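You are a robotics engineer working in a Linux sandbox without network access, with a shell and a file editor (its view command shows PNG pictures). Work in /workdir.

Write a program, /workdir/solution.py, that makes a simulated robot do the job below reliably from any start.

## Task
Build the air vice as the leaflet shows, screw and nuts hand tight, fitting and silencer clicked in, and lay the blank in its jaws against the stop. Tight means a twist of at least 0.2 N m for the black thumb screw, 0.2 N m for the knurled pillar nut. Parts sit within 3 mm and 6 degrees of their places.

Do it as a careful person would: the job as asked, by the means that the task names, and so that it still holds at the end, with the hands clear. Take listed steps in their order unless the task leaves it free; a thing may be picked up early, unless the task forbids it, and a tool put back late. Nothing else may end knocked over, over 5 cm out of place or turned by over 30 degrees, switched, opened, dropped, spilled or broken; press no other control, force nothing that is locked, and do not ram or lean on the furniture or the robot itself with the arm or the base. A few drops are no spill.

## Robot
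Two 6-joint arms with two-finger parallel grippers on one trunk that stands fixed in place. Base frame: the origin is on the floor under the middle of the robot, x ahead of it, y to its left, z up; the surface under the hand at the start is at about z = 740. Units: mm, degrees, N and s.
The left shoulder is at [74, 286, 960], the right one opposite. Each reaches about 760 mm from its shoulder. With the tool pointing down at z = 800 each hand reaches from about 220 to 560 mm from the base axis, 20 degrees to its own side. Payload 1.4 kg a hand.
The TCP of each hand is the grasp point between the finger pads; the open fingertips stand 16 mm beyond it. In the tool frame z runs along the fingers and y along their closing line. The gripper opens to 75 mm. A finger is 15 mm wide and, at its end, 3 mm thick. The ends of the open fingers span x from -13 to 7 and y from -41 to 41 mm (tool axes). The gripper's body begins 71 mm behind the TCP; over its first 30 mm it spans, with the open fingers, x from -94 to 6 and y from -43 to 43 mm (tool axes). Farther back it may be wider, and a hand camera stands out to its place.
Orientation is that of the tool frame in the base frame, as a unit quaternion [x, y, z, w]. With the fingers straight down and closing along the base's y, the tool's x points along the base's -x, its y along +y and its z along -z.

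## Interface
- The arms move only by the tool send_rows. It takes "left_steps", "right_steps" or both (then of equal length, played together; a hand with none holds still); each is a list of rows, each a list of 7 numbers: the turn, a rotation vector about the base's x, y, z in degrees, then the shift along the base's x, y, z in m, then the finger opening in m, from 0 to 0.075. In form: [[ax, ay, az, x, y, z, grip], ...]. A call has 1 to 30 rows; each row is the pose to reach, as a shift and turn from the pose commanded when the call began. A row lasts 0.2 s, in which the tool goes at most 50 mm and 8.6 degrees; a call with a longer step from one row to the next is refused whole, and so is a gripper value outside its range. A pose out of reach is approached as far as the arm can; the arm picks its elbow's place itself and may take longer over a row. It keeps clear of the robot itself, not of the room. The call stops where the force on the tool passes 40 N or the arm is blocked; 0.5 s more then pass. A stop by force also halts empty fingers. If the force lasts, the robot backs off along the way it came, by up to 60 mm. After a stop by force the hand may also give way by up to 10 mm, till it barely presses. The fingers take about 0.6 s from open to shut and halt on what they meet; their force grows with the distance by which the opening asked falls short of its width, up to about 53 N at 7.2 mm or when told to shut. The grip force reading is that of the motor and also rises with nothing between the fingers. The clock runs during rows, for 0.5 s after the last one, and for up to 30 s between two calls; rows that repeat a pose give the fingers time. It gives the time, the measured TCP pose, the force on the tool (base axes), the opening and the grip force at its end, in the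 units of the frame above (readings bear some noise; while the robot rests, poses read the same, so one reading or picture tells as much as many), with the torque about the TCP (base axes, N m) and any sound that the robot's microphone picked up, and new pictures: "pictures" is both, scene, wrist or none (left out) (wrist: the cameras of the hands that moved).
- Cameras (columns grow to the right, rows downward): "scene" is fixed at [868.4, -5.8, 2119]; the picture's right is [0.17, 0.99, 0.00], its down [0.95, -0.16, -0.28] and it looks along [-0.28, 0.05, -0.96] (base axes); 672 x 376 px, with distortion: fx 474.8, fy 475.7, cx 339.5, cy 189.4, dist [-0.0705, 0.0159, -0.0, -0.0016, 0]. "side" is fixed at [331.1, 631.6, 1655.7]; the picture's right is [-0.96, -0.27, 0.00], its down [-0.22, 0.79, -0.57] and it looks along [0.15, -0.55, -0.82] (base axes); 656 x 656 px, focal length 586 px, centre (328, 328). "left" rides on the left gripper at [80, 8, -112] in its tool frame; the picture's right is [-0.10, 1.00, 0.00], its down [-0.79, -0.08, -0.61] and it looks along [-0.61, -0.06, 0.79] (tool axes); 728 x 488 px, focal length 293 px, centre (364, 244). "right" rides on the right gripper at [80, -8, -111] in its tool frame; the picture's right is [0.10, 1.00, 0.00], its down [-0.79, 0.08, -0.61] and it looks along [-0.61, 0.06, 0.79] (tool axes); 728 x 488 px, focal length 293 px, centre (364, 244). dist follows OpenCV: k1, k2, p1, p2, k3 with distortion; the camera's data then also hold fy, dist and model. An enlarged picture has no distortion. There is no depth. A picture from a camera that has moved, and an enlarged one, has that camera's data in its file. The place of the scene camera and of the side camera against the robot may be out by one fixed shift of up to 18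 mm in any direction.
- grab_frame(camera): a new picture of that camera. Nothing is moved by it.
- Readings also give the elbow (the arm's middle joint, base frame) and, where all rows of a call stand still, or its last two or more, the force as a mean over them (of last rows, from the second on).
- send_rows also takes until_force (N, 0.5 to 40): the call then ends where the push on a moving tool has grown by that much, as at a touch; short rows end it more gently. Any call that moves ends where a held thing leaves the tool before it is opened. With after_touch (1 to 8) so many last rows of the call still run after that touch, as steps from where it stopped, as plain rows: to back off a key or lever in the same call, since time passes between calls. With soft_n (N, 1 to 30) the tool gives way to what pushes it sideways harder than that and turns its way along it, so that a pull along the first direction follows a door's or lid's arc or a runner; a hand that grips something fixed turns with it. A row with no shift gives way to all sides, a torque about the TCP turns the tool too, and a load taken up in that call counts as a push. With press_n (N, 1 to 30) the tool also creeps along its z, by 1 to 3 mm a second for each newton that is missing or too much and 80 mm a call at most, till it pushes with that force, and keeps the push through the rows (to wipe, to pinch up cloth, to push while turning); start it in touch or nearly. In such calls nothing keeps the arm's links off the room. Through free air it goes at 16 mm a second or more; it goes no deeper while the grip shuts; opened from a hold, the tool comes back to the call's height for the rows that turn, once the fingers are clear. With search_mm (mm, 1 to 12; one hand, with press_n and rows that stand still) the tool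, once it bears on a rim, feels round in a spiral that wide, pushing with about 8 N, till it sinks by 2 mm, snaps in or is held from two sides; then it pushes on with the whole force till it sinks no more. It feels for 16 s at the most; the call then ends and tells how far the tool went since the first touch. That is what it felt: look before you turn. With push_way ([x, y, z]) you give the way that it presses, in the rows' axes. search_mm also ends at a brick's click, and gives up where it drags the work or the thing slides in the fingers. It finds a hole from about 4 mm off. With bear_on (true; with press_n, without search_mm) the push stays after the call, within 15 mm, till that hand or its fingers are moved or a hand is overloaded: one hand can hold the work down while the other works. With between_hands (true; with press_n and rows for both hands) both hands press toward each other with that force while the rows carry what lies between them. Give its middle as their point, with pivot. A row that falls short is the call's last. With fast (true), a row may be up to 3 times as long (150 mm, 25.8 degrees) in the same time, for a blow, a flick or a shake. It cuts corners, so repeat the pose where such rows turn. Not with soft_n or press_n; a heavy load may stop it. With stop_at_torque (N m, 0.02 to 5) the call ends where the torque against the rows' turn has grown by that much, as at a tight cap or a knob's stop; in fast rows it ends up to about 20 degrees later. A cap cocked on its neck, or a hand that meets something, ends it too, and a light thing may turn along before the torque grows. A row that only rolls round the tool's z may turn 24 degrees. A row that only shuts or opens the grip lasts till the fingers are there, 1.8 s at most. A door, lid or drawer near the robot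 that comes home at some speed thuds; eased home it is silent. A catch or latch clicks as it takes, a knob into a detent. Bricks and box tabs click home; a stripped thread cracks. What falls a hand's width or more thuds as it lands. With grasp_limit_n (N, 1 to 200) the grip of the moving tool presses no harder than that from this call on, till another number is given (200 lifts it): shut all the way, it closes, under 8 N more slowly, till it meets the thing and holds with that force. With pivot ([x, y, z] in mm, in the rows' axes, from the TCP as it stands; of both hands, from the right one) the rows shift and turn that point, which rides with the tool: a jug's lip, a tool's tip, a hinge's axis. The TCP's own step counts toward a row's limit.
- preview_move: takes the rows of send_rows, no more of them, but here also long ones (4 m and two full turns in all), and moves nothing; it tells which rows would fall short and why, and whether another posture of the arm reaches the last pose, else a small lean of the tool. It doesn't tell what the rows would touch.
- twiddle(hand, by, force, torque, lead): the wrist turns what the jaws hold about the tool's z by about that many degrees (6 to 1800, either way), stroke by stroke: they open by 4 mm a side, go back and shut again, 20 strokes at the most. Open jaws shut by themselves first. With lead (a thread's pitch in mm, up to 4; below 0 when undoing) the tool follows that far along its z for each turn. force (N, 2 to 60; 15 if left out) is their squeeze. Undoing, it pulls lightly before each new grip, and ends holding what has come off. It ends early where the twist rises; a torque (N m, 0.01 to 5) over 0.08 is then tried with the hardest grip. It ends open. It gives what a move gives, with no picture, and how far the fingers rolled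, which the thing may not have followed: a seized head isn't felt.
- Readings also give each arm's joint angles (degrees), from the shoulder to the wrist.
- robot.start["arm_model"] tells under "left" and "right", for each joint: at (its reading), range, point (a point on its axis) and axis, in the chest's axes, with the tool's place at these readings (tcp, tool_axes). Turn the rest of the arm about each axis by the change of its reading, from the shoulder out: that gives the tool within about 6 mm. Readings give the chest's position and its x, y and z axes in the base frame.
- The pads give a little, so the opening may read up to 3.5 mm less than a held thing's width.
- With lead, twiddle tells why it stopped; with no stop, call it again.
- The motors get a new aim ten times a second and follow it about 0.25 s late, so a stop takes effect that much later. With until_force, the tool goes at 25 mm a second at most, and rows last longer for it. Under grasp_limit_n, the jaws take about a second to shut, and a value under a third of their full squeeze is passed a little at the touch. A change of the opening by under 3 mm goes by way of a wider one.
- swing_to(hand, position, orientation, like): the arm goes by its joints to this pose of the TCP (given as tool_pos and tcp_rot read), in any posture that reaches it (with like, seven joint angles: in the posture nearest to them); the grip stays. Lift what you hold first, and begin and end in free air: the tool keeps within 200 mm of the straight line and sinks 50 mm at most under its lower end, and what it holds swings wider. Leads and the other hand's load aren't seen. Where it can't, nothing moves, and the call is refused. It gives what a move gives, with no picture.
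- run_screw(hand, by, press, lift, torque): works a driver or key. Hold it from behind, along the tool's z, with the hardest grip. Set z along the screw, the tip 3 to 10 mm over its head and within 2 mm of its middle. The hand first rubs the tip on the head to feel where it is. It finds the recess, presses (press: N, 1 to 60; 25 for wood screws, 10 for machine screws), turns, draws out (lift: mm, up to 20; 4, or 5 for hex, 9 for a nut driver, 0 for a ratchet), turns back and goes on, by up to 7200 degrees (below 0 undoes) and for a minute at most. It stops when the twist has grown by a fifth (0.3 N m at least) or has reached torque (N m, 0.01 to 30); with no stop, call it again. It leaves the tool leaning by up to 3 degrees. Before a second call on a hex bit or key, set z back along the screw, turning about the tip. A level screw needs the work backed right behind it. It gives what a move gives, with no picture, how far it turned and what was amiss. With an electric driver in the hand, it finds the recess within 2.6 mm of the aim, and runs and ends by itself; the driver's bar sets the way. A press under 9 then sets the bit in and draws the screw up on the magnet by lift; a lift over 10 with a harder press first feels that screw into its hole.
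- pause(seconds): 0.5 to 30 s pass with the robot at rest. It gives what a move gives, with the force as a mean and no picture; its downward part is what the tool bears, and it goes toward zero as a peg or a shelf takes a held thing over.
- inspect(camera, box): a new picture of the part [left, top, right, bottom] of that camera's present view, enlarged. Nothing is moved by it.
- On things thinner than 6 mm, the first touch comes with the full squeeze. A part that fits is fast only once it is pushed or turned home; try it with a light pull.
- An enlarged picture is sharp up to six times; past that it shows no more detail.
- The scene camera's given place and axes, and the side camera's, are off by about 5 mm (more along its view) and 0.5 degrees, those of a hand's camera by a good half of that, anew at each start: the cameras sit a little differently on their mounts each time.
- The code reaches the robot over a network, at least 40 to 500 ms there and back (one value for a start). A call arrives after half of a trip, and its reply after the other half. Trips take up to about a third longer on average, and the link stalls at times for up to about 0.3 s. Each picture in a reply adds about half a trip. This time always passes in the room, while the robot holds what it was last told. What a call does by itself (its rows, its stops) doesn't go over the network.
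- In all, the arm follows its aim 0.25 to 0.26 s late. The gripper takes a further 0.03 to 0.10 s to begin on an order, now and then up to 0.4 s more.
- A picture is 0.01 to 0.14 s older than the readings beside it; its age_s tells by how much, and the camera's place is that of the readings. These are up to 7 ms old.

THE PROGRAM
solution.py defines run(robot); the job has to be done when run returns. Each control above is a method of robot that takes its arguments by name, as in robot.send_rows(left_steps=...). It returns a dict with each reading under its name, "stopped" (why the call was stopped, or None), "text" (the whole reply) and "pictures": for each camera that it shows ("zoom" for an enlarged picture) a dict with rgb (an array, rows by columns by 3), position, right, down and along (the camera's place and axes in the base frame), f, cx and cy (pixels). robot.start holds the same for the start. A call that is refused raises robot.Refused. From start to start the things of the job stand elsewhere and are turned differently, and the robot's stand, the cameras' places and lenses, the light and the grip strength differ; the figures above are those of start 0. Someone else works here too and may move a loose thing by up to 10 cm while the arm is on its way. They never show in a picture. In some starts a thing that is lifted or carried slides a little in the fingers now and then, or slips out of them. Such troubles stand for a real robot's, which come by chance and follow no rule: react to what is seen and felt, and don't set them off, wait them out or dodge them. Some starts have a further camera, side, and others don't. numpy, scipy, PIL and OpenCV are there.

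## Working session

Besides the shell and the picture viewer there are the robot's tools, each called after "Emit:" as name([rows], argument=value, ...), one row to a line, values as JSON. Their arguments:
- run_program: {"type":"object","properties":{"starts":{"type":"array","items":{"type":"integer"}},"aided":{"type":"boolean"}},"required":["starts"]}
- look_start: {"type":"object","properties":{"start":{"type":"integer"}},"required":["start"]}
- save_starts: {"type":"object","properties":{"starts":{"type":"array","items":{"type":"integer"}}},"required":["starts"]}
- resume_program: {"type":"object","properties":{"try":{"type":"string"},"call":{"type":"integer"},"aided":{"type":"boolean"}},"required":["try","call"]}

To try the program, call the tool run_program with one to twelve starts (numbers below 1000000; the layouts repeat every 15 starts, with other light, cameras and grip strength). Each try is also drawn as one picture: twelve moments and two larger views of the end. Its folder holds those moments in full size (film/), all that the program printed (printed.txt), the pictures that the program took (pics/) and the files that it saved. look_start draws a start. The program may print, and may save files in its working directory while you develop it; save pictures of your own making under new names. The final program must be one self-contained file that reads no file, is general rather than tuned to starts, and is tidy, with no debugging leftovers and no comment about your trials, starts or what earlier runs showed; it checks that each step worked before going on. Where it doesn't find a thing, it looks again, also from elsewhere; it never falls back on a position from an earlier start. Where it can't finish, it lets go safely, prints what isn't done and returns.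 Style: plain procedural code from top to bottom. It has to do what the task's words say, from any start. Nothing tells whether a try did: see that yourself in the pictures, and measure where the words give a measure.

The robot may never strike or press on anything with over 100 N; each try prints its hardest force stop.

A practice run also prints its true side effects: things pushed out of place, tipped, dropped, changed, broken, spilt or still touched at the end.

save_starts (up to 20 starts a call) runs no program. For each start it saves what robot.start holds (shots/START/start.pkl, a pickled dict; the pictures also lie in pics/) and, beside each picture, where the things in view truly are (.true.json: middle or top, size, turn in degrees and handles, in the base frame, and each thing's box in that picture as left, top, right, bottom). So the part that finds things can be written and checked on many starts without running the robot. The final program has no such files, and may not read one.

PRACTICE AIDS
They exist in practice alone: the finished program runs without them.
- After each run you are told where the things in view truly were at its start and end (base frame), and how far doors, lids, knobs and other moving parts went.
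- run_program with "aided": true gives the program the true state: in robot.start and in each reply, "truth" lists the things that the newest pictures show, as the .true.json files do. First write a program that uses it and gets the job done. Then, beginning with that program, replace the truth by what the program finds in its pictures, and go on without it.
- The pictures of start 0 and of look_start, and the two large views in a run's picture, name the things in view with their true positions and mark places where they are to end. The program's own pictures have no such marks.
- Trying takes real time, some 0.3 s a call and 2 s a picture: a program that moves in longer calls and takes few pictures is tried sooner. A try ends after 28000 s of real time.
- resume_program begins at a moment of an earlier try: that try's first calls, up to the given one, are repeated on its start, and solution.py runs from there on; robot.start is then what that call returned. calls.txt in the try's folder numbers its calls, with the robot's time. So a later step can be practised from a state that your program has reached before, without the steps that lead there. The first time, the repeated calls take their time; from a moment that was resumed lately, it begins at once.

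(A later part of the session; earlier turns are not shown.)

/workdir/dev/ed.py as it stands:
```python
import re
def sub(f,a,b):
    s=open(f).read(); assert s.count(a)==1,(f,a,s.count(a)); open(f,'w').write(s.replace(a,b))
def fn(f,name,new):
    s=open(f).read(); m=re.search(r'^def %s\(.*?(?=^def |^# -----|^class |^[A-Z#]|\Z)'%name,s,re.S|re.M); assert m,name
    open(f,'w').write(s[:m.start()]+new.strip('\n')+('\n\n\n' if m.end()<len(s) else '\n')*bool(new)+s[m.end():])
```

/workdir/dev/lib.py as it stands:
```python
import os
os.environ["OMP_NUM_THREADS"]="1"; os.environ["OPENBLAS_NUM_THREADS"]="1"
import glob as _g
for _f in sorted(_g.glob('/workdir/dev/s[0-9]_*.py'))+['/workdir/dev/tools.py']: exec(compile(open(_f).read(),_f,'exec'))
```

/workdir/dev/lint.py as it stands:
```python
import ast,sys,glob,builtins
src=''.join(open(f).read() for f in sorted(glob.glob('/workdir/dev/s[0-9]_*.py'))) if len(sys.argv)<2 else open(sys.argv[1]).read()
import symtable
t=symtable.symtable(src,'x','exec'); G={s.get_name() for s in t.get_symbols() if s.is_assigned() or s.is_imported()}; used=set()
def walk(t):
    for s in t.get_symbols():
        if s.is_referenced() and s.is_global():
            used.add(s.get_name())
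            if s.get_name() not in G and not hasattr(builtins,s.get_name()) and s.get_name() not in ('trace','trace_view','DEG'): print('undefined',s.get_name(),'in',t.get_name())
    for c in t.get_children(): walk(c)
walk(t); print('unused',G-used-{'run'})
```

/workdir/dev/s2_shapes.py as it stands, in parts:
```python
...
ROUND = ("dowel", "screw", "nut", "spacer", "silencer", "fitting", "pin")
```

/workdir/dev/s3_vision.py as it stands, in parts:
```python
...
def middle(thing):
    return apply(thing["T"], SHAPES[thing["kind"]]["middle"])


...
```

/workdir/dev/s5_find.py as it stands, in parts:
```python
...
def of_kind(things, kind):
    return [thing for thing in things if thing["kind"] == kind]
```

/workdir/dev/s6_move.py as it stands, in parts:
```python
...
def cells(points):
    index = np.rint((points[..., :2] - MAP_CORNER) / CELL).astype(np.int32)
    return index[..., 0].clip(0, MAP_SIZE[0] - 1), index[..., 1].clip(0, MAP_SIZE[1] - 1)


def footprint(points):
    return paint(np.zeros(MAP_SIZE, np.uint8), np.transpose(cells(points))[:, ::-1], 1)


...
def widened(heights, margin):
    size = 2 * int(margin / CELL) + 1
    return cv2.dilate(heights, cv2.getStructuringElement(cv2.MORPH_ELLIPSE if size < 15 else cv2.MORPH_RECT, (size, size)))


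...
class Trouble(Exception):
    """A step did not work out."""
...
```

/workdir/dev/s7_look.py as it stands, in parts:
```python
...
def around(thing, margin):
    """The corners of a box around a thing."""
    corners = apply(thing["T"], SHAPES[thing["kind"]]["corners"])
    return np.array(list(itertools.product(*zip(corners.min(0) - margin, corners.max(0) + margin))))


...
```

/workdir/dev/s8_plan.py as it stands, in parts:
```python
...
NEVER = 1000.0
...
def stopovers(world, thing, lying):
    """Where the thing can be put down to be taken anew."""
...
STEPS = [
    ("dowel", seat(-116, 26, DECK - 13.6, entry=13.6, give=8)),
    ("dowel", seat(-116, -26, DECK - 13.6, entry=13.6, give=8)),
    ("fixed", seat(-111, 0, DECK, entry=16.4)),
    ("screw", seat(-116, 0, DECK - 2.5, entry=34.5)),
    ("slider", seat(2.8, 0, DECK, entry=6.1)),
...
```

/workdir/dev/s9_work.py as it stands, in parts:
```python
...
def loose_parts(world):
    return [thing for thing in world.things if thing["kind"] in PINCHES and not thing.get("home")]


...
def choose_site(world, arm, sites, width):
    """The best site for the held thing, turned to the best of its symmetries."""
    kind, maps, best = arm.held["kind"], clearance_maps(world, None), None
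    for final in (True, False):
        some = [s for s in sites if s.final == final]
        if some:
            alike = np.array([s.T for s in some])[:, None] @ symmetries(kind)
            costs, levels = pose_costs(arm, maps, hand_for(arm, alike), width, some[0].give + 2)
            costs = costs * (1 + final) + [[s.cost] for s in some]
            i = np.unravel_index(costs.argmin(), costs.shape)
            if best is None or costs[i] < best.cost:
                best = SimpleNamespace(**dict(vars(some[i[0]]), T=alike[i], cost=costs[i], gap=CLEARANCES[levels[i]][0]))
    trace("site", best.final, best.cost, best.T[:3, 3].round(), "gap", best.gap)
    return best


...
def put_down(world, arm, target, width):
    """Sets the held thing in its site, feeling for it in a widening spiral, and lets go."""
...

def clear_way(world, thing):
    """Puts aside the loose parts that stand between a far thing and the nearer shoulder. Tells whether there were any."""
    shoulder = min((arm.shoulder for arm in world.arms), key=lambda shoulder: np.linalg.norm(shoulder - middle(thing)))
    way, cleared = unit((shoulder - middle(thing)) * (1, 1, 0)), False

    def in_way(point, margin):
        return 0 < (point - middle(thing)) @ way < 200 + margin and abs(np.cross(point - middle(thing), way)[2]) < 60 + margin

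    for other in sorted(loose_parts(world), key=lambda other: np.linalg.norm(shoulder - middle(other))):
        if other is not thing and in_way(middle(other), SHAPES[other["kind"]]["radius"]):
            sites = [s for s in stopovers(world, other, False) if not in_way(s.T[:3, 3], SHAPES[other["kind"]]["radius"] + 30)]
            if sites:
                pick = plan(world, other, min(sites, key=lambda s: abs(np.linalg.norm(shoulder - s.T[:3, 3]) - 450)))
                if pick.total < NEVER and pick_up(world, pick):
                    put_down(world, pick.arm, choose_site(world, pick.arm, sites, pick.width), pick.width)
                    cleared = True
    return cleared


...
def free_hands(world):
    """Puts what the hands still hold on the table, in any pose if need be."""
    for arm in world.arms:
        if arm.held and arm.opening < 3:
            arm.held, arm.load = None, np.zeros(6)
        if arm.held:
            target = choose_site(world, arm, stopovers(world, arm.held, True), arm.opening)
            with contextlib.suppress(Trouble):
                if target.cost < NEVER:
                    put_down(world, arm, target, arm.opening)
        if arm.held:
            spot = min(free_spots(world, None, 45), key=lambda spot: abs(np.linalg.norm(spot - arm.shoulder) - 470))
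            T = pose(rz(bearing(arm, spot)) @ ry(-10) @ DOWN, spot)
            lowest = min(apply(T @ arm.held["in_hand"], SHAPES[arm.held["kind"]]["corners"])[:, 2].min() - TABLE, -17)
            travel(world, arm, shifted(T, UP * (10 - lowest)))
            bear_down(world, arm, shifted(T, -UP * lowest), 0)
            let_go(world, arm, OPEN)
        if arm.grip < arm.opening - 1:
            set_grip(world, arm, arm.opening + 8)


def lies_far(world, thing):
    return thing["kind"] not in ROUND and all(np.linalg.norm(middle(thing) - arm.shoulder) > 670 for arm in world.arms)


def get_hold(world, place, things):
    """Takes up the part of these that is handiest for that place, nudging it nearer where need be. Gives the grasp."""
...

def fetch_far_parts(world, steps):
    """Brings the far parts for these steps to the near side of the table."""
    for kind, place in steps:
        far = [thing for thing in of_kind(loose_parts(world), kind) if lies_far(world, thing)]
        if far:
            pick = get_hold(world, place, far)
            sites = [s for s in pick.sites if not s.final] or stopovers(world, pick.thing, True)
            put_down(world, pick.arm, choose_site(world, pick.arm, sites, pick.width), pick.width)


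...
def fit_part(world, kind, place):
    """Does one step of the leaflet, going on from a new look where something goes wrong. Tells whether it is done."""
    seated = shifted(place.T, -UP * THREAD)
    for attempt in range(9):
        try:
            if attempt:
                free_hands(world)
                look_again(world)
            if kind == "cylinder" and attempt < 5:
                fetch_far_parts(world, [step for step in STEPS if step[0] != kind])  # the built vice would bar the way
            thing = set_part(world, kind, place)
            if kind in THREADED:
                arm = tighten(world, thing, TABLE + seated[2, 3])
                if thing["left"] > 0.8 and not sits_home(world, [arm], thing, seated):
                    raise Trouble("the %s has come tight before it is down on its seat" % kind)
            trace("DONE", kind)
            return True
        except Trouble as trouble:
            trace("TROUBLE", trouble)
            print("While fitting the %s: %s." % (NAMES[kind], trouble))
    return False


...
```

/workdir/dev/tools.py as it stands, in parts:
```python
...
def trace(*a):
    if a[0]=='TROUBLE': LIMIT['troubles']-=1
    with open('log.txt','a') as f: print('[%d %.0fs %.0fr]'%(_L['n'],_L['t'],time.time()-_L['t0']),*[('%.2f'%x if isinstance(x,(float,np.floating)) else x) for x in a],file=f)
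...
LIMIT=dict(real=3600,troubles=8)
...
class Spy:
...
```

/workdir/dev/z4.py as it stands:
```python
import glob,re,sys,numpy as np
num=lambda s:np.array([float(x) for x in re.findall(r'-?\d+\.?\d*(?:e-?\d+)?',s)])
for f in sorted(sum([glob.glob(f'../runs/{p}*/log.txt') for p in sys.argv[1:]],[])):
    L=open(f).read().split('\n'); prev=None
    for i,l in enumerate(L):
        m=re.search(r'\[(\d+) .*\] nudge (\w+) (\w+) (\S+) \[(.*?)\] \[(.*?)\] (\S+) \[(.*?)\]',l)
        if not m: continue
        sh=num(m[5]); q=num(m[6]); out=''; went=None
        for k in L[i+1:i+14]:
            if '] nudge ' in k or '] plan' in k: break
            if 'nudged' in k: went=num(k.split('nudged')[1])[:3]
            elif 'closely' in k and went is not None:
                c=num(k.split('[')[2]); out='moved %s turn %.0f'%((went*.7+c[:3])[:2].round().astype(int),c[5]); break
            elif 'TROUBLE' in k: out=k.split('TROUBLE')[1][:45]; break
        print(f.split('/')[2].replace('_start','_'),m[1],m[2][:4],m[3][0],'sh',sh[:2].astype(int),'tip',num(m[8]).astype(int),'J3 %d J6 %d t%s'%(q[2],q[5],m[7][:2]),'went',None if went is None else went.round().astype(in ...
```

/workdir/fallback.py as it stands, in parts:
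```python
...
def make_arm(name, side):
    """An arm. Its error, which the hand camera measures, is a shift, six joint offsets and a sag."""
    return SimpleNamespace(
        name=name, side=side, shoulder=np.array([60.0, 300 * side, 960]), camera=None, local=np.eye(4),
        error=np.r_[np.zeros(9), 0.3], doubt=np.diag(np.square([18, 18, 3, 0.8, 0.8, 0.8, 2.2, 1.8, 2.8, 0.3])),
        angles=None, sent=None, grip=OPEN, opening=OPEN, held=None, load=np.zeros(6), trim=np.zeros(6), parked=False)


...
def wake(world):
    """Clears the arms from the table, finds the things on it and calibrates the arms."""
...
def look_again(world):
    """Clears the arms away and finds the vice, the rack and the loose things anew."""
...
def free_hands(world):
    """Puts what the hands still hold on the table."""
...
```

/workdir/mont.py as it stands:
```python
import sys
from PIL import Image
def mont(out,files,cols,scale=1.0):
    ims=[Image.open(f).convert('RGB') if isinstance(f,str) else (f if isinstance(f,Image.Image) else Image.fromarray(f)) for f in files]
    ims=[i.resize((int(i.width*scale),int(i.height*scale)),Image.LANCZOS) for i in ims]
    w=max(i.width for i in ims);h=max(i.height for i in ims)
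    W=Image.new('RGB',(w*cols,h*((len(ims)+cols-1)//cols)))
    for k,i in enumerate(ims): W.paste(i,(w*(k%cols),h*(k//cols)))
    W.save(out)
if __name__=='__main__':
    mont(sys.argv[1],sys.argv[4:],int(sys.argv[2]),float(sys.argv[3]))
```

```bash
cd /workdir/dev; grep -H "\] site" ../runs/04[6-9]*/log.txt ../runs/05*/log.txt | awk '$6>=500' | cut -c1-150; grep -h "\] site" ../runs/04[6-9]*/log.txt ../runs/05*/log.txt | wc -l; cat s7_look.py | sed -n 1,330p
```

```text
627


# ---------------------------------------------------------------- looking

DIM, FAINT, PLAIN = 0.5, 0.58, 0.7  # shares of a thing's edges that a picture bears out


def hand_shapes(arm):
    T, (swing, shoulder, elbow) = hand(arm), arm.angles[:3]
    upper = pose(rz(swing), arm.shoulder + arm.error[:3]) @ pose(ry(shoulder), (OFFSET, 0, 0))
    return [dict(kind="finger", T=T @ pose(p=(0, arm.opening / 2, 0)), grown=1.0),
            dict(kind="thumb", T=T @ pose(p=(0, -arm.opening / 2, 0)), grown=1.0), dict(kind="palm", T=T),
            dict(kind="limb", T=upper), dict(kind="limb", T=upper @ pose(ry(elbow - CROOK), UP * UPPER_ARM))]


def solids(world, *without):
    """Everything that can hide something else."""
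    found = list(world.things)
    for arm in world.arms:
        found += hand_shapes(arm) if not arm.parked else []
        if arm.held:
            arm.held["T"] = hand(arm) @ arm.held["in_hand"]
            found.append(arm.held)
    return [solid for solid in found if not any(solid is other for other in without)]


def pixels_in(picture, view, points):
    """Where points show in a camera's whole picture, distortion and all."""
    offsets = project(view, points)[0] - view["c"]
    k1, k2 = picture["dist"][:2] if picture.get("dist") is not None else (0, 0)
    r2 = np.minimum(np.square(offsets / view["f"]).sum(1, keepdims=True), 1.5)
    return view["c"] + offsets * (1 + k1 * r2 + k2 * r2 ** 2)


def enlarged(world, camera, size, centre, zoom):
    half = size / zoom / 2
    centre = np.clip(centre, half, size - half)
    box = np.rint(np.r_[centre - half, centre + half]).astype(int).tolist()
    return world.robot.inspect(camera=camera, box=box)["pictures"]["zoom"]


def camera_view(world, camera, T, points=None, most=6.0):
    """A new view from a camera at pose T, enlarged to the points if there are any."""
    if points is None:
        picture = world.robot.grab_frame(camera=camera)["pictures"][camera]
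    else:
        picture = world.robot.start["pictures"][camera]
        whole = dict(make_view(picture), T=T)
        at = pixels_in(picture, whole, points).clip(0, whole["size"])
        zoom = np.clip((whole["size"] / (np.ptp(at, axis=0) + 1)).min(), 1.2, most)
        picture = enlarged(world, camera, whole["size"], (at.min(0) + at.max(0)) / 2, zoom)
    return dict(make_view(picture), T=T)


def hand_view(world, arm, points=None):
    return camera_view(world, arm.name, hand(arm) @ arm.camera, points, 2.6)


def around(thing, margin):
    """The corners of a box around a thing."""
    corners = apply(thing["T"], SHAPES[thing["kind"]]["corners"])
    return np.array(list(itertools.product(*zip(corners.min(0) - margin, corners.max(0) + margin))))


def mount_camera(world, arm):
    """Finds how the hand camera sits on the hand, from how it sees the open fingers."""
    view = make_view(world.robot.start["pictures"][arm.name], inv(tool_pose(arm, arm.angles)[0]))
    fingers = [dict(kind=kind, T=pose(p=(0, side * OPEN / 2, 0))) for kind, side in (("finger", 1), ("thumb", -1))]
    result = search(fingers, [view], [], spread(3, 0.3), view["T"][:3, 3], 12, 0)
    arm.camera = inv(result["X"]) @ view["T"] if result["support"] > 0.5 else view["T"]


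def vice(world):
    return [world.base] + [thing for thing in world.things if thing.get("home")]


def follow_vice(world):
    """Notes how the vice has slid on the table, from a new view of the scene camera, which it gives."""
    view = camera_view(world, "scene", world.cameras["scene"], around(world.base, 25))
    parts = vice(world)
    result = search(parts, [view], solids(world, *parts), spread((4, 4, 0.01), (0.01, 0.01, 1)), middle(world.base), 4)
    trace("vice", result["support"], result["count"], pose_twist(result["X"], middle(world.base)) * DEG)
    if result["support"] < 0.45 - 20 / (result["count"] + 1):
        raise Trouble("the vice is not where it was")
    for thing in parts if result["support"] * result["count"] > 120 else ():
        thing["T"] = result["X"] @ thing["T"]
    return view


def take_bearings(world, arm, views):
    """Corrects the arm's error, and the views, by where they show the vice. Tells whether they do."""
    arm.local, before = np.eye(4), hand(arm)
    T, J = hand(arm), tool_pose(arm, arm.angles)[1]
    H = np.c_[np.eye(6, 3), J, J @ sag(arm.angles)]
    noise = spread(0.7, 0.15) * max(stretch(arm.angles), 1) ** 3 + 0.15 ** 2 * np.outer(J[:, 0], J[:, 0])
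    prior = H @ arm.doubt @ H.T + 4 * noise
    for view in views:
        view["T"] = T @ arm.camera
    tries = 48 if np.trace(prior[3:, 3:]) > np.radians(1.5) ** 2 else 4
    result = search(vice(world), views, solids(world, *vice(world)), prior, T[:3, 3], tries)
    seen = result["support"] > 0.5 and result["count"] > 60
    if seen:
        twist = pose_twist(inv(result["X"]), T[:3, 3])
        gain = arm.doubt @ H.T @ np.linalg.inv(H @ arm.doubt @ H.T + noise + np.linalg.pinv(result["known"]))
        arm.error = arm.error + gain @ twist
        arm.doubt = 1.03 * (arm.doubt - gain @ H @ arm.doubt)
    arm.local = (inv(result["X"]) @ T if seen else before) @ inv(hand(arm))
    for view in views:
        view["T"] = hand(arm) @ arm.camera
    trace("bearings", arm.name, result["support"], result["count"], pose_twist(inv(result["X"]), T[:3, 3]) * DEG, arm.error)
    return seen


def find_vice(world, arm, *views):
    """Notes where the vice is and where the hand is against it. Gives the scene camera's view of it."""
    view = follow_vice(world)
    if not take_bearings(world, arm, [hand_view(world, arm), *views]):
        raise Trouble("the %s hand's camera does not find the vice" % arm.name)
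    return view


def use(world, arm):
    for other in world.arms:
        if other is not arm:
            park(world, other)


def outlooks(world, arm, centre, distances, spots):
    """Tool poses in free air from which the hand camera has centre at one of the spots of its picture."""
    poses = []
    for turn, tilt, distance, spot in itertools.product(range(-90, 91, 30), (-30, -10, 10, 35), distances, spots):
        R = rz(bearing(arm, centre) + turn) @ ry(-tilt) @ DOWN
        poses.append(pose(R, centre - R @ apply(arm.camera, distance * unit(np.r_[spot, 1]))))
    poses = np.array(poses)
    clear = lift_needed(widened(height_map(world), 30), poses, hand_points(OPEN, OPEN)) < -35
    return poses[clear & (readings_for(arm, poses)[1] > 8)]


def calibrate(world, arm):
    """Measures the arm's error by looking at the base from the postures that tell most about it."""
    use(world, arm)
    centre, seen = middle(world.base), 0
    poses = outlooks(world, arm, centre, (260, 340, 420), ((0, 0), (-0.4, 0), (0.4, 0), (0, -0.4), (0, 0.4)))
    choices = [(T, np.c_[np.eye(6, 3), tool_pose(arm, angles)[1], np.zeros(6)] / max(stretch(angles), 1) ** 1.5)
               for T, angles in zip(poses, reaching(arm, poses))]
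    for _ in range(min(10, len(choices))):
        gains = [np.linalg.det(H @ arm.doubt @ H.T + spread(1, 0.2)) for _, H in choices]
        near = [np.linalg.norm(T[:3, 3] - centre) for T, _ in choices]
        travel(world, arm, choices.pop(np.argmax(gains / np.power(near, 2)) if seen else np.argmin(near))[0])
        seen += take_bearings(world, arm, [hand_view(world, arm, around(world.base, 10 if seen > 2 else 50))])
        if seen == 5:
            return
    raise Trouble("the %s hand's camera does not find the base" % arm.name)


def viewpoints(world, centre):
    """Takes a hand camera close to a point, from one side and then from another. Yields its arm at each."""
    arm = min(world.arms, key=lambda arm: abs(np.linalg.norm(centre - arm.shoulder) - 450) + 40 * arm.parked)
    use(world, arm)
    poses = outlooks(world, arm, centre, (210, 260, 330, 420), ((0, -0.45), (0, 0)))
    eyes = (poses @ arm.camera)[:, :3, 3] - centre
    costs = np.linalg.norm(eyes, axis=1) / 300 - np.minimum(unit(eyes)[:, 2], 0.92)
    for _ in poses[:2]:
        travel(world, arm, poses[costs.argmin()], OPEN)
        yield arm
        costs = costs + 3 * np.maximum(unit(eyes) @ unit(eyes[costs.argmin()]), 0.72)


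def clash(thing, other):
    """The share of a thing that would lie in the solid of another."""
    model = SHAPES[thing["kind"]]
    body = apply(thing["T"], np.vstack([0.6 * piece + 0.4 * centre for piece, centre in zip(model["pieces"], model["centres"])]))
    within, local = inside(body, other, -1), apply(inv(other["T"]), body)
    for x, y, _, radius in SHAPES[other["kind"]]["holes"]:
        within &= np.linalg.norm(local[:, :2] - (x, y), axis=1) > radius + 1
    return within.mean()


def discount(view, thing, things):
    """Weakens a known thing's edges in the view's coarse maps."""
    X = search([thing], [view], things, spread(2, 0.5), middle(thing), 1)["X"]
    weights = np.ones(edge_maps(view, 2).shape[1:], np.float32)
    for pixel in project(view, apply(X, visible_edges(view, [thing], things, 4.0, 9999)[0]))[0] / 4:
        cv2.circle(weights, np.rint(pixel).astype(int), 3, 0.2, -1)
    edge_maps(view, 2)[:] = edge_maps(view, 2) * weights


def identify(views, things, kinds, centre):
    """The thing of those kinds that the views show best near centre, in whatever pose, besides the known things."""
    grid, guesses = np.mgrid[-24:25:1.5, -24:25:1.5, -21:22:3].reshape(3, -1).T + centre, []
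    for thing in things:
        if np.linalg.norm(middle(thing) - centre) < SHAPES[thing["kind"]]["radius"] + 40:
            grid = grid[~inside(grid, thing, -1) | (grid[:, 2] == grid[:, 2].max())]
            for view in views:
                discount(view, thing, things)
    shifts = [np.rint((project(view, grid)[0] - project(view, centre)[0]) / 4 + 45).clip(0, 90).astype(int) for view in views]
    for kind in kinds:
        tilts = [resting(kind, ry(tilt)) for tilt in range(0, 181, 15)] if kind in ROUND else rests(kind)
        for rest in tilts:
            for turn in range(0, 360, 360 if kind in ROUND and abs(rest[2, 2]) > 0.99 else 12):
                thing = dict(kind=kind, T=pose(rz(turn)) @ rest)
                scores = -1.0 * (grid[:, 2] < TABLE + middle(thing)[2] - 6)
                thing["T"] = shifted(thing["T"], centre - middle(thing))
                for view, shift in zip(views, shifts):
                    match = edge_scores(view, *visible_edges(view, [thing], [], 6.0, 80)[:2], 2, 45)
                    scores += (0.2 * match + cv2.dilate(match, np.ones((5, 5))))[shift[:, 1], shift[:, 0]]
                guesses.append((scores.max(), dict(thing, T=shifted(thing["T"], grid[scores.argmax()] - centre))))
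    found = []
    for score, thing in sorted(guesses, key=lambda guess: -guess[0])[:14]:
        slips = [search([thing], [view], things, spread(2.5, 0.01), middle(thing), 1)["X"] for view in views]
        agreeing = [dict(view, T=inv(X) @ view["T"]) for view, X in zip(views, slips)]
        thing["T"] = fit([thing], agreeing, things, spread(3, 8), middle(thing), 2.5, most=200)["X"] @ thing["T"]
        fits = [fit([thing], [view], things, spread(1.5, 1), middle(thing), 1.5, most=200) for view in agreeing]
        thing["T"] = shifted(thing["T"], np.mean([pose_twist(X, middle(thing))[:3] for X in slips], axis=0))
        whole = [len(visible_edges(view, [thing], [], most=200)[0]) for view in views]
        clear = np.mean([f["support"] * min(1, f["count"] / max(0.5 * count, 60)) for f, count in zip(fits, whole)])
        found.append(dict(thing, clear=clear - 0.6 * sum(clash(thing, other) for other in things), doubt=1.5))
    return max(found, key=lambda thing: thing["clear"])


def examine(world, centre, kinds):
    """Looks closely at a place. Gives the thing of those kinds that shows best there."""
    box = centre + (30 + max(SHAPES[kind]["radius"] for kind in kinds)) * np.vstack([np.eye(3), -np.eye(3)])
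    views = [hand_view(world, arm, box) for arm in viewpoints(world, centre)]
    if not views:
        return dict(clear=0)
    thing = identify(views, world.things, kinds, centre)
    trace("examine", kinds, centre.round(), thing["kind"], thing["clear"], middle(thing).round(), lean(thing["T"]))
    for view in views:
        trace_view("examine", view, [thing], world.things)
    axis, ray, floors = thing["T"][:3, 2], sum(unit(view["T"][:3, 3] - centre) for view in views), (0, RACK_TOP)
    if abs(axis[2]) > 0.996:
        thing["T"] = about(turn_onto(axis, UP * np.sign(axis[2])), middle(thing)) @ thing["T"]
        floors = levels(world.things, thing["kind"], thing["T"])
    gap = min((around(thing, 0)[0, 2] - TABLE - floor for floor in floors), key=abs)
    return dict(thing, T=shifted(thing["T"], -ray / ray[2] * gap * (abs(gap) < 6)))


def missing(world):
    return [kind for kind, number in KINDS.items() if len(of_kind(world.things, kind)) < number]


def seek(world):
    """Examines the odd spots of the view from above while parts are missing, those last that have shown little before.

    A faint sighting counts only when no other spot shows that part better, and a dim one not at the first look.
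    """
    heights, unsure = widened(height_map(world), 6).clip(TABLE, TABLE + 60), []
    tops = [(pixel, heights[cells(on_level(world.top, pixel, TABLE + 25))]) for pixel in odd_spots(world.top, world.things, world.table)]
    spots = [on_level(world.top, pixel, max(top + 5, TABLE + 18)) for pixel, top in tops]
    visits = [sum(np.linalg.norm(spot - other) < 15 for other in world.barren) for spot in spots]
    for i in np.argsort(visits, kind="stable"):
        if set(missing(world)) - {"spacer"}:
            thing = examine(world, spots[i], missing(world))
            if thing["clear"] > (DIM if visits[i] else FAINT):
                (world.things if thing["clear"] > PLAIN else unsure).append(thing)
            if thing["clear"] < FAINT:
                world.barren.append(spots[i])
    for thing in sorted(unsure, key=lambda thing: -thing["clear"]):
        if thing["kind"] in missing(world) and sum(clash(thing, other) for other in world.things) < 0.3:
            world.things.append(thing)


def overview(world, camera, area, zoom):
    """A view from above on area (x0, x1, y0, y1), joined from enlarged pictures of a fixed camera."""
    picture = world.robot.grab_frame(camera=camera)["pictures"][camera]
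    whole = make_view(picture)
    whole["T"] = world.cameras.setdefault(camera, whole["T"])
    spots = np.array(list(itertools.product(np.arange(*area[:2], 15), np.arange(*area[2:], 15), [TABLE + 10])))
    at = pixels_in(picture, whole, spots)
    at, tile, views = at[(at > 0).all(1) & (at < whole["size"]).all(1)], whole["size"] / zoom * 0.94, [whole]
    for v in np.arange(at[:, 1].min(initial=9999), at[:, 1].max(initial=0), tile[1]):
        row = at[np.abs(at[:, 1] - v - tile[1] / 2) <= tile[1] / 2 + 1, 0]
        for u in np.arange(row.min(), row.max() + 0.1, tile[0]):
            views.append(dict(make_view(enlarged(world, camera, whole["size"], (u, v) + tile / 2, zoom)), T=whole["T"]))
    top = overhead(views, area)
    table_top(top)
    return top


def find_parts(world):
    """Adds the standing parts that the view from above shows and that aren't known yet."""
    for rounds, least in ((False, 0.95), (True, 1.1)):
        find(world.top, world.things, {kind: n for kind, n in KINDS.items() if (kind in ROUND) == rounds}, least, world.ghosts)


def survey(world):
    """Finds the table, the things on it and the beam that bears the arms, with the scene camera."""
    whole = make_view(world.robot.grab_frame(camera="scene")["pictures"]["scene"])
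    world.table = table_top(overhead([whole], (100, 1100, -950, 950), 1.0))
    low, high = world.table.min(0), world.table.max(0)
    world.area = (low[0] - 25, low[0] + 540, max(low[1], -760), min(high[1], 760))
    world.top = top = overview(world, "scene", world.area, 4)
    find(top, world.things, dict(base=1), 0.6)
    if not world.things:
        raise Trouble("the base is not to be seen")
    world.base = base = world.things[0]
    base["T"] = fit([base], [top], [], spread(20, (0.01, 0.01, 1)), middle(base), 4)["X"] @ base["T"]
    top["T"], world.cameras["scene"] = (shifted(T, UP * (TABLE - base["T"][2, 3])) for T in (top["T"], world.cameras["scene"]))
    base.update(T=pose(rz(heading(base["T"])), (*base["T"][:2, 3], TABLE)), doubt=0)
    beam = [dict(kind="beam", T=np.eye(4))]
    result = search(beam, [dict(whole, T=world.cameras["scene"])], [], spread((14, 14, 2.5), 0.5), middle(beam[0]), 12, 0)
    world.things += moved(beam, result["X"]) if result["support"] > 0.45 else beam
    find(top, world.things, dict(leaflet=1, rack=1), 0.5)
    find_parts(world)
    trace_view("survey", top, world.things)


def wake(world):
    """Clears the arms from the table, finds the things on it and calibrates the arms."""
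    take(world, world.robot.start)
    for arm in world.arms:
        mount_camera(world, arm)
    for arm in world.arms:
        swing_aside(world, arm)
    survey(world)
    left, right = world.arms
    calibrate(world, right)
    left.error[:3], left.doubt[:3, :3] = right.error[:3], right.doubt[:3, :3] + np.eye(3) * 9
    calibrate(world, left)
    seek(world)
```

```bash
cd /workdir/dev; python3 - <<'E'
from ed import *
sub('s9_work.py','''    trace("site", best.final''','''    if best is None or best.cost >= NEVER:
        raise Trouble("there is no room to put the %s down" % kind)
    trace("site", best.final''')
sub('s9_work.py','''            target = choose_site(world, arm, stopovers(world, arm.held, True), arm.opening)
            with contextlib.suppress(Trouble):
                if target.cost < NEVER:
                    put_down(world, arm, target, arm.opening)
''','''            with contextlib.suppress(Trouble):
                put_down(world, arm, choose_site(world, arm, stopovers(world, arm.held, True), arm.opening), arm.opening)
''')
sub('s9_work.py','''def clear_way(world, thing):''','''def nearer_shoulder(world, thing):
    return min((arm.shoulder for arm in world.arms), key=lambda shoulder: np.linalg.norm(shoulder - middle(thing)))


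def lies_far(world, thing):
    return thing["kind"] not in ROUND and np.linalg.norm(middle(thing) - nearer_shoulder(world, thing)) > 670


def clear_way(world, thing):''')
sub('s9_work.py','''    shoulder = min((arm.shoulder for arm in world.arms), key=lambda shoulder: np.linalg.norm(shoulder - middle(thing)))
    way, cleared''','''    shoulder = nearer_shoulder(world, thing)
    way, cleared''')
sub('s9_work.py','''def lies_far(world, thing):
    return thing["kind"] not in ROUND and all(np.linalg.norm(middle(thing) - arm.shoulder) > 670 for arm in world.arms)


''','')
fn('s9_work.py','fetch_far_parts','''def fetch_far_parts(world):
    """Brings the parts that lie far behind the base to the near side of the table, before the vice bars the way."""
    for kind, place in STEPS:
        barred = widened(footprint(around(world.base, 0)), 20)
        far = [thing for thing in of_kind(loose_parts(world), kind)
               if lies_far(world, thing) and barred[cells(np.linspace(middle(thing), nearer_shoulder(world, thing)))].any()]
        if far:
            pick = get_hold(world, place, far)
            sites = [s for s in pick.sites if not s.final] or stopovers(world, pick.thing, False)
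            put_down(world, pick.arm, choose_site(world, pick.arm, sites, pick.width), pick.width)
''')
sub('s9_work.py','''            if kind == "cylinder" and attempt < 5:
                fetch_far_parts(world, [step for step in STEPS if step[0] != kind])  # the built vice would bar the way
''','''            if kind == "fixed" and attempt < 5:
                fetch_far_parts(world)
''')
E
python3 lint.py; sed -n 80,120p tools.py; cat S
```

```text
unused {'PLATE'}
            return r
        return f
def checkpoint(world,name,say=True):
    os.makedirs('ck',exist_ok=True)
    if not os.path.exists('ck/start.pkl'): pickle.dump(world.robot.start,open('ck/start.pkl','wb'))
    w=copy.copy(world); w.robot=None; w.grasps={}; w.top=None; pickle.dump((w,dict(_L)),open('ck/%d.pkl'%_L['n'],'wb'))
    if say: trace('CHECKPOINT',name)
def restore(robot,path,n=None):
    if n is None: world,L,start=pickle.load(open(path,'rb'))
    else: (world,L),start=(pickle.load(open(f'/workdir/runs/{path}/ck/{k}.pkl','rb')) for k in (n,'start'))
    _L.update(n=L['n'],t=L['t']); world.robot=robot; robot.start=start; world.grasps={}; world.clicked=False; world.ghosts=getattr(world,"ghosts",[]); world.barren=getattr(world,"barren",[]); [vars(a).setdefault("failures",[]) for a in world.arms]
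    if not of_kind(world.things,'beam'): world.things.append(dict(kind='beam',T=pose(p=(10.5,4,0))))
    return world
_drive=drive
def drive(world,*a,**k):
    r=_drive(world,*a,**k); checkpoint(world,'',False); return r
def true_of(world,name):
    t=world.robot.truth or []
    return [(x['centre'],x['yaw'],x['tilt']) for x in (t if isinstance(t,list) else t['things']) if name in x['name']]
#!/bin/bash
for r in "$@"; do echo "== $r"; grep -E "TROUBLE|DONE" /workdir/runs/$r/log.txt | sed -E 's/^\[([0-9]+) [0-9]+s [0-9]+r\]/\1/; s/stopped in row [0-9]+ \((.)[a-z]* hand\): the/\1/' | cut -c1-48 | tr '\n' ';' | sed 's/TROUBLE/T/g; s/DONE //g; s/ the / /g'; echo; done
```

```bash
cd /workdir; cp solution.py fallback.py; cat > solution.py <<'E'
import sys
sys.path.insert(0,'/workdir/dev')
import lib
from lib import *
def run(robot):
    robot=Spy(robot); LIMIT.update(real=1200,troubles=4)
    world = SimpleNamespace(robot=robot, arms=[make_arm("left", 1), make_arm("right", -1)], things=[], ghosts=[], barren=[], cameras={}, grasps={}, clicked=False)
    try:
        wake(world)
        for attempt in range(5):
            try:
                if attempt: free_hands(world); look_again(world)
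                fetch_far_parts(world); break
            except Trouble as t: trace('TROUBLE',t); print(t)
    except Cap: print('CAPPED')
E
```

```text
(no output)
```

Emit:
run_program(starts=[57,72,60,94,43,67], aided=true)

```text
start 57: the program ran to its end; ended at 172 s after 62 calls; force stops 0; side effects: none; picture: runs/055_start57/film.png
truly, at the start (base frame, mm): short dowel pin middle [400.0, 61.0, 755.0], turned 158.0 degrees; short dowel pin middle [488.0, 35.0, 755.0], turned -15.0 degrees; fixed jaw middle [467.0, 218.0, 756.0], turned 143.0 degrees; sliding jaw middle [564.0, 458.0, 756.0], turned -68.0 degrees; keeper strip middle [432.0, 430.0, 745.0], turned -67.0 degrees; stepped soft jaw middle [541.0, 317.0, 760.0], turned -1.0 degrees; keeper strip middle [746.0, 103.0, 745.0], turned -14.0 degrees; stepped soft jaw middle [688.0, 296.0, 760.0], turned -150.0 degrees; air cylinder middle [638.0, -175.0, 761.0], turned -77.0 degrees; rod guard middle [753.0, -144.0, 758.0], turned 176.0 degrees; orange tipped stop pin middle [457.0, -183.0, 777.0], turned -90.0 degrees; trial blank middle [620.0, -344.0, 750.0], turned -146.0 degrees; black thumb screw middle [508.0, -393.0, 773.0], turned 143.0 degrees; knurled pillar nut middle [490.0, -36.0, 758.0], turned 152.0 degrees; knurled pillar nut middle [513.0, -147.0, 774.0], turned -90.0 degrees; knurled pillar nut middle [492.0, -193.0, 774.0], turned -171.0 degrees
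truly, at the end (base frame, mm): short dowel pin middle [400.0, 61.0, 755.0], turned 158.0 degrees; short dowel pin middle [488.0, 35.0, 755.0], turned -15.0 degrees; fixed jaw middle [467.0, 218.0, 756.0], turned 143.0 degrees; sliding jaw middle [564.0, 458.0, 756.0], turned -68.0 degrees; keeper strip middle [432.0, 430.0, 745.0], turned -67.0 degrees; stepped soft jaw middle [541.0, 317.0, 760.0], turned -1.0 degrees; keeper strip middle [449.0, 116.0, 745.0], turned -80.0 degrees; stepped soft jaw middle [688.0, 296.0, 760.0], turned -150.0 degrees; air cylinder middle [638.0, -175.0, 761.0], turned -77.0 degrees; rod guard middle [753.0, -144.0, 758.0], turned 176.0 degrees; orange tipped stop pin middle [457.0, -183.0, 777.0], turned -90.0 degrees; trial blank middle [620.0, -344.0, 750.0], turned -146.0 degrees; black thumb screw middle [508.0, -393.0, 773.0], turned 143.0 degrees; knurled pillar nut middle [490.0, -36.0, 758.0], turned 152.0 degrees; knurled pillar nut middle [513.0, -147.0, 774.0], turned -90.0 degrees; knurled pillar nut middle [492.0, -193.0, 774.0], turned -171.0 degrees

start 72: the program ran to its end; ended at 172 s after 62 calls; force stops 0; side effects: none; picture: runs/055_start72/film.png
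truly, at the start (base frame, mm): short dowel pin middle [400.0, 61.0, 755.0], turned 158.0 degrees; short dowel pin middle [488.0, 35.0, 755.0], turned -15.0 degrees; fixed jaw middle [467.0, 218.0, 756.0], turned 143.0 degrees; sliding jaw middle [564.0, 458.0, 756.0], turned -68.0 degrees; keeper strip middle [432.0, 430.0, 745.0], turned -67.0 degrees; stepped soft jaw middle [541.0, 317.0, 760.0], turned -1.0 degrees; keeper strip middle [746.0, 103.0, 745.0], turned -14.0 degrees; stepped soft jaw middle [688.0, 296.0, 760.0], turned -150.0 degrees; air cylinder middle [638.0, -175.0, 761.0], turned -77.0 degrees; rod guard middle [753.0, -144.0, 758.0], turned 176.0 degrees; orange tipped stop pin middle [457.0, -183.0, 777.0], turned -90.0 degrees; trial blank middle [620.0, -344.0, 750.0], turned -146.0 degrees; black thumb screw middle [508.0, -393.0, 773.0], turned 143.0 degrees; knurled pillar nut middle [490.0, -36.0, 758.0], turned 152.0 degrees; knurled pillar nut middle [513.0, -147.0, 774.0], turned -90.0 degrees; knurled pillar nut middle [492.0, -193.0, 774.0], turned -171.0 degrees
truly, at the end (base frame, mm): short dowel pin middle [400.0, 61.0, 755.0], turned 158.0 degrees; short dowel pin middle [488.0, 35.0, 755.0], turned -15.0 degrees; fixed jaw middle [467.0, 218.0, 756.0], turned 143.0 degrees; sliding jaw middle [564.0, 458.0, 756.0], turned -68.0 degrees; keeper strip middle [432.0, 430.0, 745.0], turned -67.0 degrees; stepped soft jaw middle [541.0, 317.0, 760.0], turned -1.0 degrees; keeper strip middle [455.0, 109.0, 745.0], turned -80.0 degrees; stepped soft jaw middle [688.0, 296.0, 760.0], turned -150.0 degrees; air cylinder middle [638.0, -175.0, 761.0], turned -77.0 degrees; rod guard middle [753.0, -144.0, 758.0], turned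 176.0 degrees; orange tipped stop pin middle [457.0, -183.0, 777.0], turned -90.0 degrees; trial blank middle [620.0, -344.0, 750.0], turned -146.0 degrees; black thumb screw middle [508.0, -393.0, 773.0], turned 143.0 degrees; knurled pillar nut middle [490.0, -36.0, 758.0], turned 152.0 degrees; knurled pillar nut middle [513.0, -147.0, 774.0], turned -90.0 degrees; knurled pillar nut middle [492.0, -193.0, 774.0], turned -171.0 degrees

start 60: the program ran to its end; ended at 206 s after 74 calls; force stops 0; side effects: none; picture: runs/055_start60/film.png
truly, at the start (base frame, mm): short dowel pin middle [357.0, 159.0, 755.0], turned -155.0 degrees; short dowel pin middle [409.0, -347.0, 755.0], turned -2.0 degrees; fixed jaw middle [532.0, 367.0, 756.0], turned -94.0 degrees; sliding jaw middle [423.0, 464.0, 756.0], turned 27.0 degrees; keeper strip middle [719.0, 88.0, 745.0], turned -103.0 degrees; stepped soft jaw middle [542.0, 437.0, 760.0], turned 138.0 degrees; keeper strip middle [665.0, 305.0, 745.0], turned 150.0 degrees; stepped soft jaw middle [604.0, 498.0, 760.0], turned 176.0 degrees; air cylinder middle [592.0, -68.0, 761.0], turned -96.0 degrees; rod guard middle [572.0, -204.0, 758.0], turned -74.0 degrees; orange tipped stop pin middle [407.0, -133.0, 777.0], turned -90.0 degrees; trial blank middle [737.0, -74.0, 750.0], turned 75.0 degrees; black thumb screw middle [546.0, -319.0, 773.0], turned 86.0 degrees; knurled pillar nut middle [463.0, -43.0, 774.0], turned -90.0 degrees; knurled pillar nut middle [463.0, -97.0, 774.0], turned -90.0 degrees; knurled pillar nut middle [463.0, -151.0, 774.0], turned -90.0 degrees
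truly, at the end (base frame, mm): short dowel pin middle [357.0, 159.0, 755.0], turned -155.0 degrees; short dowel pin middle [409.0, -347.0, 755.0], turned -2.0 degrees; fixed jaw middle [532.0, 367.0, 756.0], turned -94.0 degrees; sliding jaw middle [423.0, 464.0, 756.0], turned 27.0 degrees; keeper strip middle [404.0, 53.0, 745.0], turned 161.0 degrees; stepped soft jaw middle [542.0, 437.0, 760.0], turned 138.0 degrees; keeper strip middle [665.0, 305.0, 745.0], turned 150.0 degrees; stepped soft jaw middle [604.0, 498.0, 760.0], turned 176.0 degrees; air cylinder middle [592.0, -68.0, 761.0], turned -96.0 degrees; rod guard middle [572.0, -204.0, 758.0], turned -74.0 degrees; orange tipped stop pin middle [407.0, -133.0, 777.0], turned -90.0 degrees; trial blank middle [737.0, -74.0, 750.0], turned 75.0 degrees; black thumb screw middle [546.0, -319.0, 773.0], turned 86.0 degrees; knurled pillar nut middle [463.0, -43.0, 774.0], turned -90.0 degrees; knurled pillar nut middle [463.0, -97.0, 774.0], turned -90.0 degrees; knurled pillar nut middle [463.0, -151.0, 774.0], turned -90.0 degrees

start 94: the program ran to its end; ended at 243 s after 86 calls; force stops 0; side effects: none; picture: runs/055_start94/film.png
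truly, at the start (base frame, mm): short dowel pin middle [442.0, 180.0, 755.0], turned -12.0 degrees; short dowel pin middle [412.0, -280.0, 755.0], turned 172.0 degrees; fixed jaw middle [452.0, 259.0, 756.0], turned -88.0 degrees; sliding jaw middle [544.0, 388.0, 756.0], turned 28.0 degrees; keeper strip middle [715.0, 261.0, 745.0], turned -96.0 degrees; stepped soft jaw middle [578.0, 296.0, 760.0], turned 76.0 degrees; keeper strip middle [775.0, 366.0, 745.0], turned -97.0 degrees; stepped soft jaw middle [480.0, 537.0, 760.0], turned -108.0 degrees; air cylinder middle [673.0, -136.0, 761.0], turned -62.0 degrees; rod guard middle [753.0, 59.0, 758.0], turned -149.0 degrees; orange tipped stop pin middle [457.0, -183.0, 777.0], turned -90.0 degrees; trial blank middle [651.0, -322.0, 750.0], turned -144.0 degrees; black thumb screw middle [572.0, -314.0, 773.0], turned -153.0 degrees; knurled pillar nut middle [453.0, -96.0, 774.0], turned -46.0 degrees; knurled pillar nut middle [496.0, -155.0, 774.0], turned -90.0 degrees; knurled pillar nut middle [457.0, -224.0, 774.0], turned -147.0 degrees
truly, at the end (base frame, mm): short dowel pin middle [442.0, 180.0, 755.0], turned -12.0 degrees; short dowel pin middle [412.0, -280.0, 755.0], turned 172.0 degrees; fixed jaw middle [452.0, 259.0, 756.0], turned -88.0 degrees; sliding jaw middle [544.0, 388.0, 756.0], turned 28.0 degrees; keeper strip middle [715.0, 261.0, 745.0], turned -96.0 degrees; stepped soft jaw middle [578.0, 296.0, 760.0], turned 76.0 degrees; keeper strip middle [775.0, 366.0, 745.0], turned -97.0 degrees; stepped soft jaw middle [480.0, 537.0, 760.0], turned -108.0 degrees; air cylinder middle [673.0, -136.0, 761.0], turned -62.0 degrees; rod guard middle [451.0, 0.0, 758.0], turned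 179.0 degrees; orange tipped stop pin middle [457.0, -183.0, 777.0], turned -90.0 degrees; trial blank middle [651.0, -322.0, 750.0], turned -144.0 degrees; black thumb screw middle [572.0, -314.0, 773.0], turned -153.0 degrees; knurled pillar nut middle [453.0, -96.0, 774.0], turned -46.0 degrees; knurled pillar nut middle [496.0, -155.0, 774.0], turned -90.0 degrees; knurled pillar nut middle [457.0, -224.0, 774.0], turned -147.0 degrees

start 43: the program ran to its end; ended at 155 s after 60 calls; force stops 0; side effects: none; picture: runs/055_start43/film.png
truly, at the start (base frame, mm): short dowel pin middle [375.0, 158.0, 755.0], turned -24.0 degrees; short dowel pin middle [374.0, 34.0, 755.0], turned -61.0 degrees; fixed jaw middle [408.0, 303.0, 756.0], turned -108.0 degrees; sliding jaw middle [528.0, 454.0, 756.0], turned 4.0 degrees; keeper strip middle [658.0, 470.0, 745.0], turned -170.0 degrees; stepped soft jaw middle [578.0, 321.0, 760.0], turned 112.0 degrees; keeper strip middle [659.0, 294.0, 745.0], turned 141.0 degrees; stepped soft jaw middle [580.0, 571.0, 760.0], turned -10.0 degrees; air cylinder middle [598.0, -91.0, 761.0], turned 124.0 degrees; rod guard middle [751.0, 41.0, 758.0], turned 44.0 degrees; orange tipped stop pin middle [407.0, -133.0, 777.0], turned -90.0 degrees; trial blank middle [751.0, -179.0, 750.0], turned 121.0 degrees; black thumb screw middle [489.0, -316.0, 773.0], turned -58.0 degrees; knurled pillar nut middle [467.0, -56.0, 774.0], turned -95.0 degrees; knurled pillar nut middle [463.0, -97.0, 774.0], turned -90.0 degrees; knurled pillar nut middle [463.0, -151.0, 774.0], turned -90.0 degrees
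truly, at the end (base frame, mm): short dowel pin middle [375.0, 158.0, 755.0], turned -24.0 degrees; short dowel pin middle [374.0, 34.0, 755.0], turned -61.0 degrees; fixed jaw middle [408.0, 303.0, 756.0], turned -108.0 degrees; sliding jaw middle [528.0, 454.0, 756.0], turned 4.0 degrees; keeper strip middle [658.0, 470.0, 745.0], turned -170.0 degrees; stepped soft jaw middle [578.0, 321.0, 760.0], turned 112.0 degrees; keeper strip middle [659.0, 294.0, 745.0], turned 141.0 degrees; stepped soft jaw middle [580.0, 571.0, 760.0], turned -10.0 degrees; air cylinder middle [598.0, -91.0, 761.0], turned 124.0 degrees; rod guard middle [409.0, 92.0, 758.0], turned 0.0 degrees; orange tipped stop pin middle [407.0, -133.0, 777.0], turned -90.0 degrees; trial blank middle [751.0, -179.0, 750.0], turned 121.0 degrees; black thumb screw middle [489.0, -316.0, 773.0], turned -58.0 degrees; knurled pillar nut middle [467.0, -56.0, 774.0], turned -95.0 degrees; knurled pillar nut middle [463.0, -97.0, 774.0], turned -90.0 degrees; knurled pillar nut middle [463.0, -151.0, 774.0], turned -90.0 degrees

start 67: the program ran to its end; ended at 197 s after 73 calls; force stops 0; side effects: none; picture: runs/055_start67/film.png
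truly, at the start (base frame, mm): short dowel pin middle [375.0, 31.0, 755.0], turned -47.0 degrees; short dowel pin middle [380.0, 75.0, 755.0], turned -31.0 degrees; fixed jaw middle [414.0, 368.0, 756.0], turned -166.0 degrees; sliding jaw middle [416.0, 483.0, 756.0], turned 81.0 degrees; keeper strip middle [678.0, 294.0, 745.0], turned -31.0 degrees; stepped soft jaw middle [591.0, 324.0, 760.0], turned -142.0 degrees; keeper strip middle [646.0, 102.0, 745.0], turned 125.0 degrees; stepped soft jaw middle [565.0, 434.0, 760.0], turned 20.0 degrees; air cylinder middle [599.0, -125.0, 761.0], turned -98.0 degrees; rod guard middle [668.0, 3.0, 758.0], turned -123.0 degrees; orange tipped stop pin middle [407.0, -183.0, 777.0], turned -90.0 degrees; trial blank middle [553.0, -300.0, 750.0], turned 15.0 degrees; black thumb screw middle [517.0, -388.0, 773.0], turned -85.0 degrees; knurled pillar nut middle [463.0, -93.0, 774.0], turned -90.0 degrees; knurled pillar nut middle [463.0, -147.0, 774.0], turned -90.0 degrees; knurled pillar nut middle [463.0, -201.0, 774.0], turned -90.0 degrees
truly, at the end (base frame, mm): short dowel pin middle [375.0, 31.0, 755.0], turned -47.0 degrees; short dowel pin middle [380.0, 75.0, 755.0], turned -31.0 degrees; fixed jaw middle [414.0, 368.0, 756.0], turned -166.0 degrees; sliding jaw middle [416.0, 483.0, 756.0], turned 81.0 degrees; keeper strip middle [678.0, 294.0, 745.0], turned -31.0 degrees; stepped soft jaw middle [591.0, 324.0, 760.0], turned -142.0 degrees; keeper strip middle [522.0, 291.0, 745.0], turned 23.0 degrees; stepped soft jaw middle [565.0, 434.0, 760.0], turned 20.0 degrees; air cylinder middle [599.0, -125.0, 761.0], turned -98.0 degrees; rod guard middle [410.0, -14.0, 758.0], turned 180.0 degrees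; orange tipped stop pin middle [407.0, -183.0, 777.0], turned -90.0 degrees; trial blank middle [553.0, -300.0, 750.0], turned 15.0 degrees; black thumb screw middle [517.0, -388.0, 773.0], turned -85.0 degrees; knurled pillar nut middle [463.0, -93.0, 774.0], turned -90.0 degrees; knurled pillar nut middle [463.0, -147.0, 774.0], turned -90.0 degrees; knurled pillar nut middle [463.0, -201.0, 774.0], turned -90.0 degrees
```

```bash
cd /workdir/dev; python3 z4.py 055 | tr -s ' '; grep -H "plan\|SHORT" ../runs/055*/log.txt | cut -c13-150
```

```text
055_43 36 guar l sh [-44 -10] tip [25 9 18] J3 41 J6 84 t65 went [-41 -9 2] moved [-41 -10] turn 2
055_43 43 guar l sh [-32 32] tip [ 26 -31 17] J3 54 J6 98 t65 went [-31 28 3] moved [-27 26] turn 0
055_57 37 keep l sh [-13 48] tip [ 9 -37 1] J3 42 J6 -79 t55 went [-16 47 0] moved [-13 43] turn 0
055_57 45 keep l sh [-44 11] tip [ 31 -16 3] J3 46 J6 -104 t50 went [-42 11 1] moved [-40 11] turn -0
055_60 45 keep l sh [-44 10] tip [ 25 -17 6] J3 38 J6 78 t65 went [-43 12 1] moved [-39 12] turn 0
055_60 55 keep l sh [-44 10] tip [ 23 -14 3] J3 51 J6 -98 t45 went [-54 14 11] moved [-14 6] turn 1
055_67 50 guar r sh [-25 50] tip [ 30 -41 15] J3 58 J6 -86 t55 went [-21 50 2] moved [-16 38] turn -0
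055_72 38 keep l sh [-29 7] tip [ 39 -17 6] J3 40 J6 63 t65 went [-28 8 -1] moved [-25 9] turn 0
055_72 45 keep l sh [-33 31] tip [ 30 -16 6] J3 50 J6 -72 t55 went [-31 27 1] moved [-30 26] turn -4
055_94 49 guar l sh [-39 -23] tip [20 14 18] J3 42 J6 87 t65 went [-38 -21 8] moved [-24 -14] turn 1
055_94 60 guar l sh [-24 38] tip [ 17 -28 18] J3 49 J6 -78 t65 went [-26 42 5] moved [-13 29] turn -0
055_94 69 guar l sh [-30 48] tip [ 21 -39 18] J3 46 J6 -81 t55 went [-29 46 -1] moved [-26 40] turn 0
start43/log.txt:[43 103s 145r] plan guard left rough pick 9.73 direct 2.71 0.03 via 5.40 tilt 50.66 J3 46.91
start43/log.txt:[50 125s 174r] plan guard left  pick 2.88 direct 2.71 0.03 via 5.40 tilt 50.50 J3 51.23
start57/log.txt:[52 135s 194r] plan keeper left  pick 3.10 direct 2000.00 2.07 via 6.76 tilt 39.67 J3 47.50
start60/log.txt:[55 137s 143r] plan keeper left rough pick 13.17 direct 2.07 1.60 via 6.12 tilt 39.68 J3 29.02
start60/log.txt:[64 171s 171r] plan keeper left  pick 7.95 direct 2.07 1.60 via 6.12 tilt 40.38 J3 34.36
start67/log.txt:[39 88s 126r] plan guard left rough pick 6.69 direct 2.71 1.37 via 7.09 tilt 50.09 J3 45.82
start67/log.txt:[39 88s 134r] plan keeper left rough pick 9.45 direct 2000.00 0.00 via 4.35 tilt 40.07 J3 47.58
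start67/log.txt:[60 158s 197r] plan guard left  pick 2.57 direct 2.71 1.39 via 1000.00 tilt 50.04 J3 52.79
start72/log.txt:[45 111s 160r] plan keeper left rough pick 15.33 direct 2000.00 2.07 via 6.76 tilt 40.05 J3 27.41
start72/log.txt:[52 137s 196r] plan keeper left  pick 3.18 direct 2000.00 2.07 via 6.76 tilt 39.88 J3 46.24
start94/log.txt:[69 186s 187r] plan guard left rough pick 11.91 direct 2.71 2.47 via 9.06 tilt 49.47 J3 45.01
start94/log.txt:[76 210s 213r] plan guard left rough pick 5.65 direct 2.71 2.47 via 9.06 tilt 49.35 J3 54.21
```

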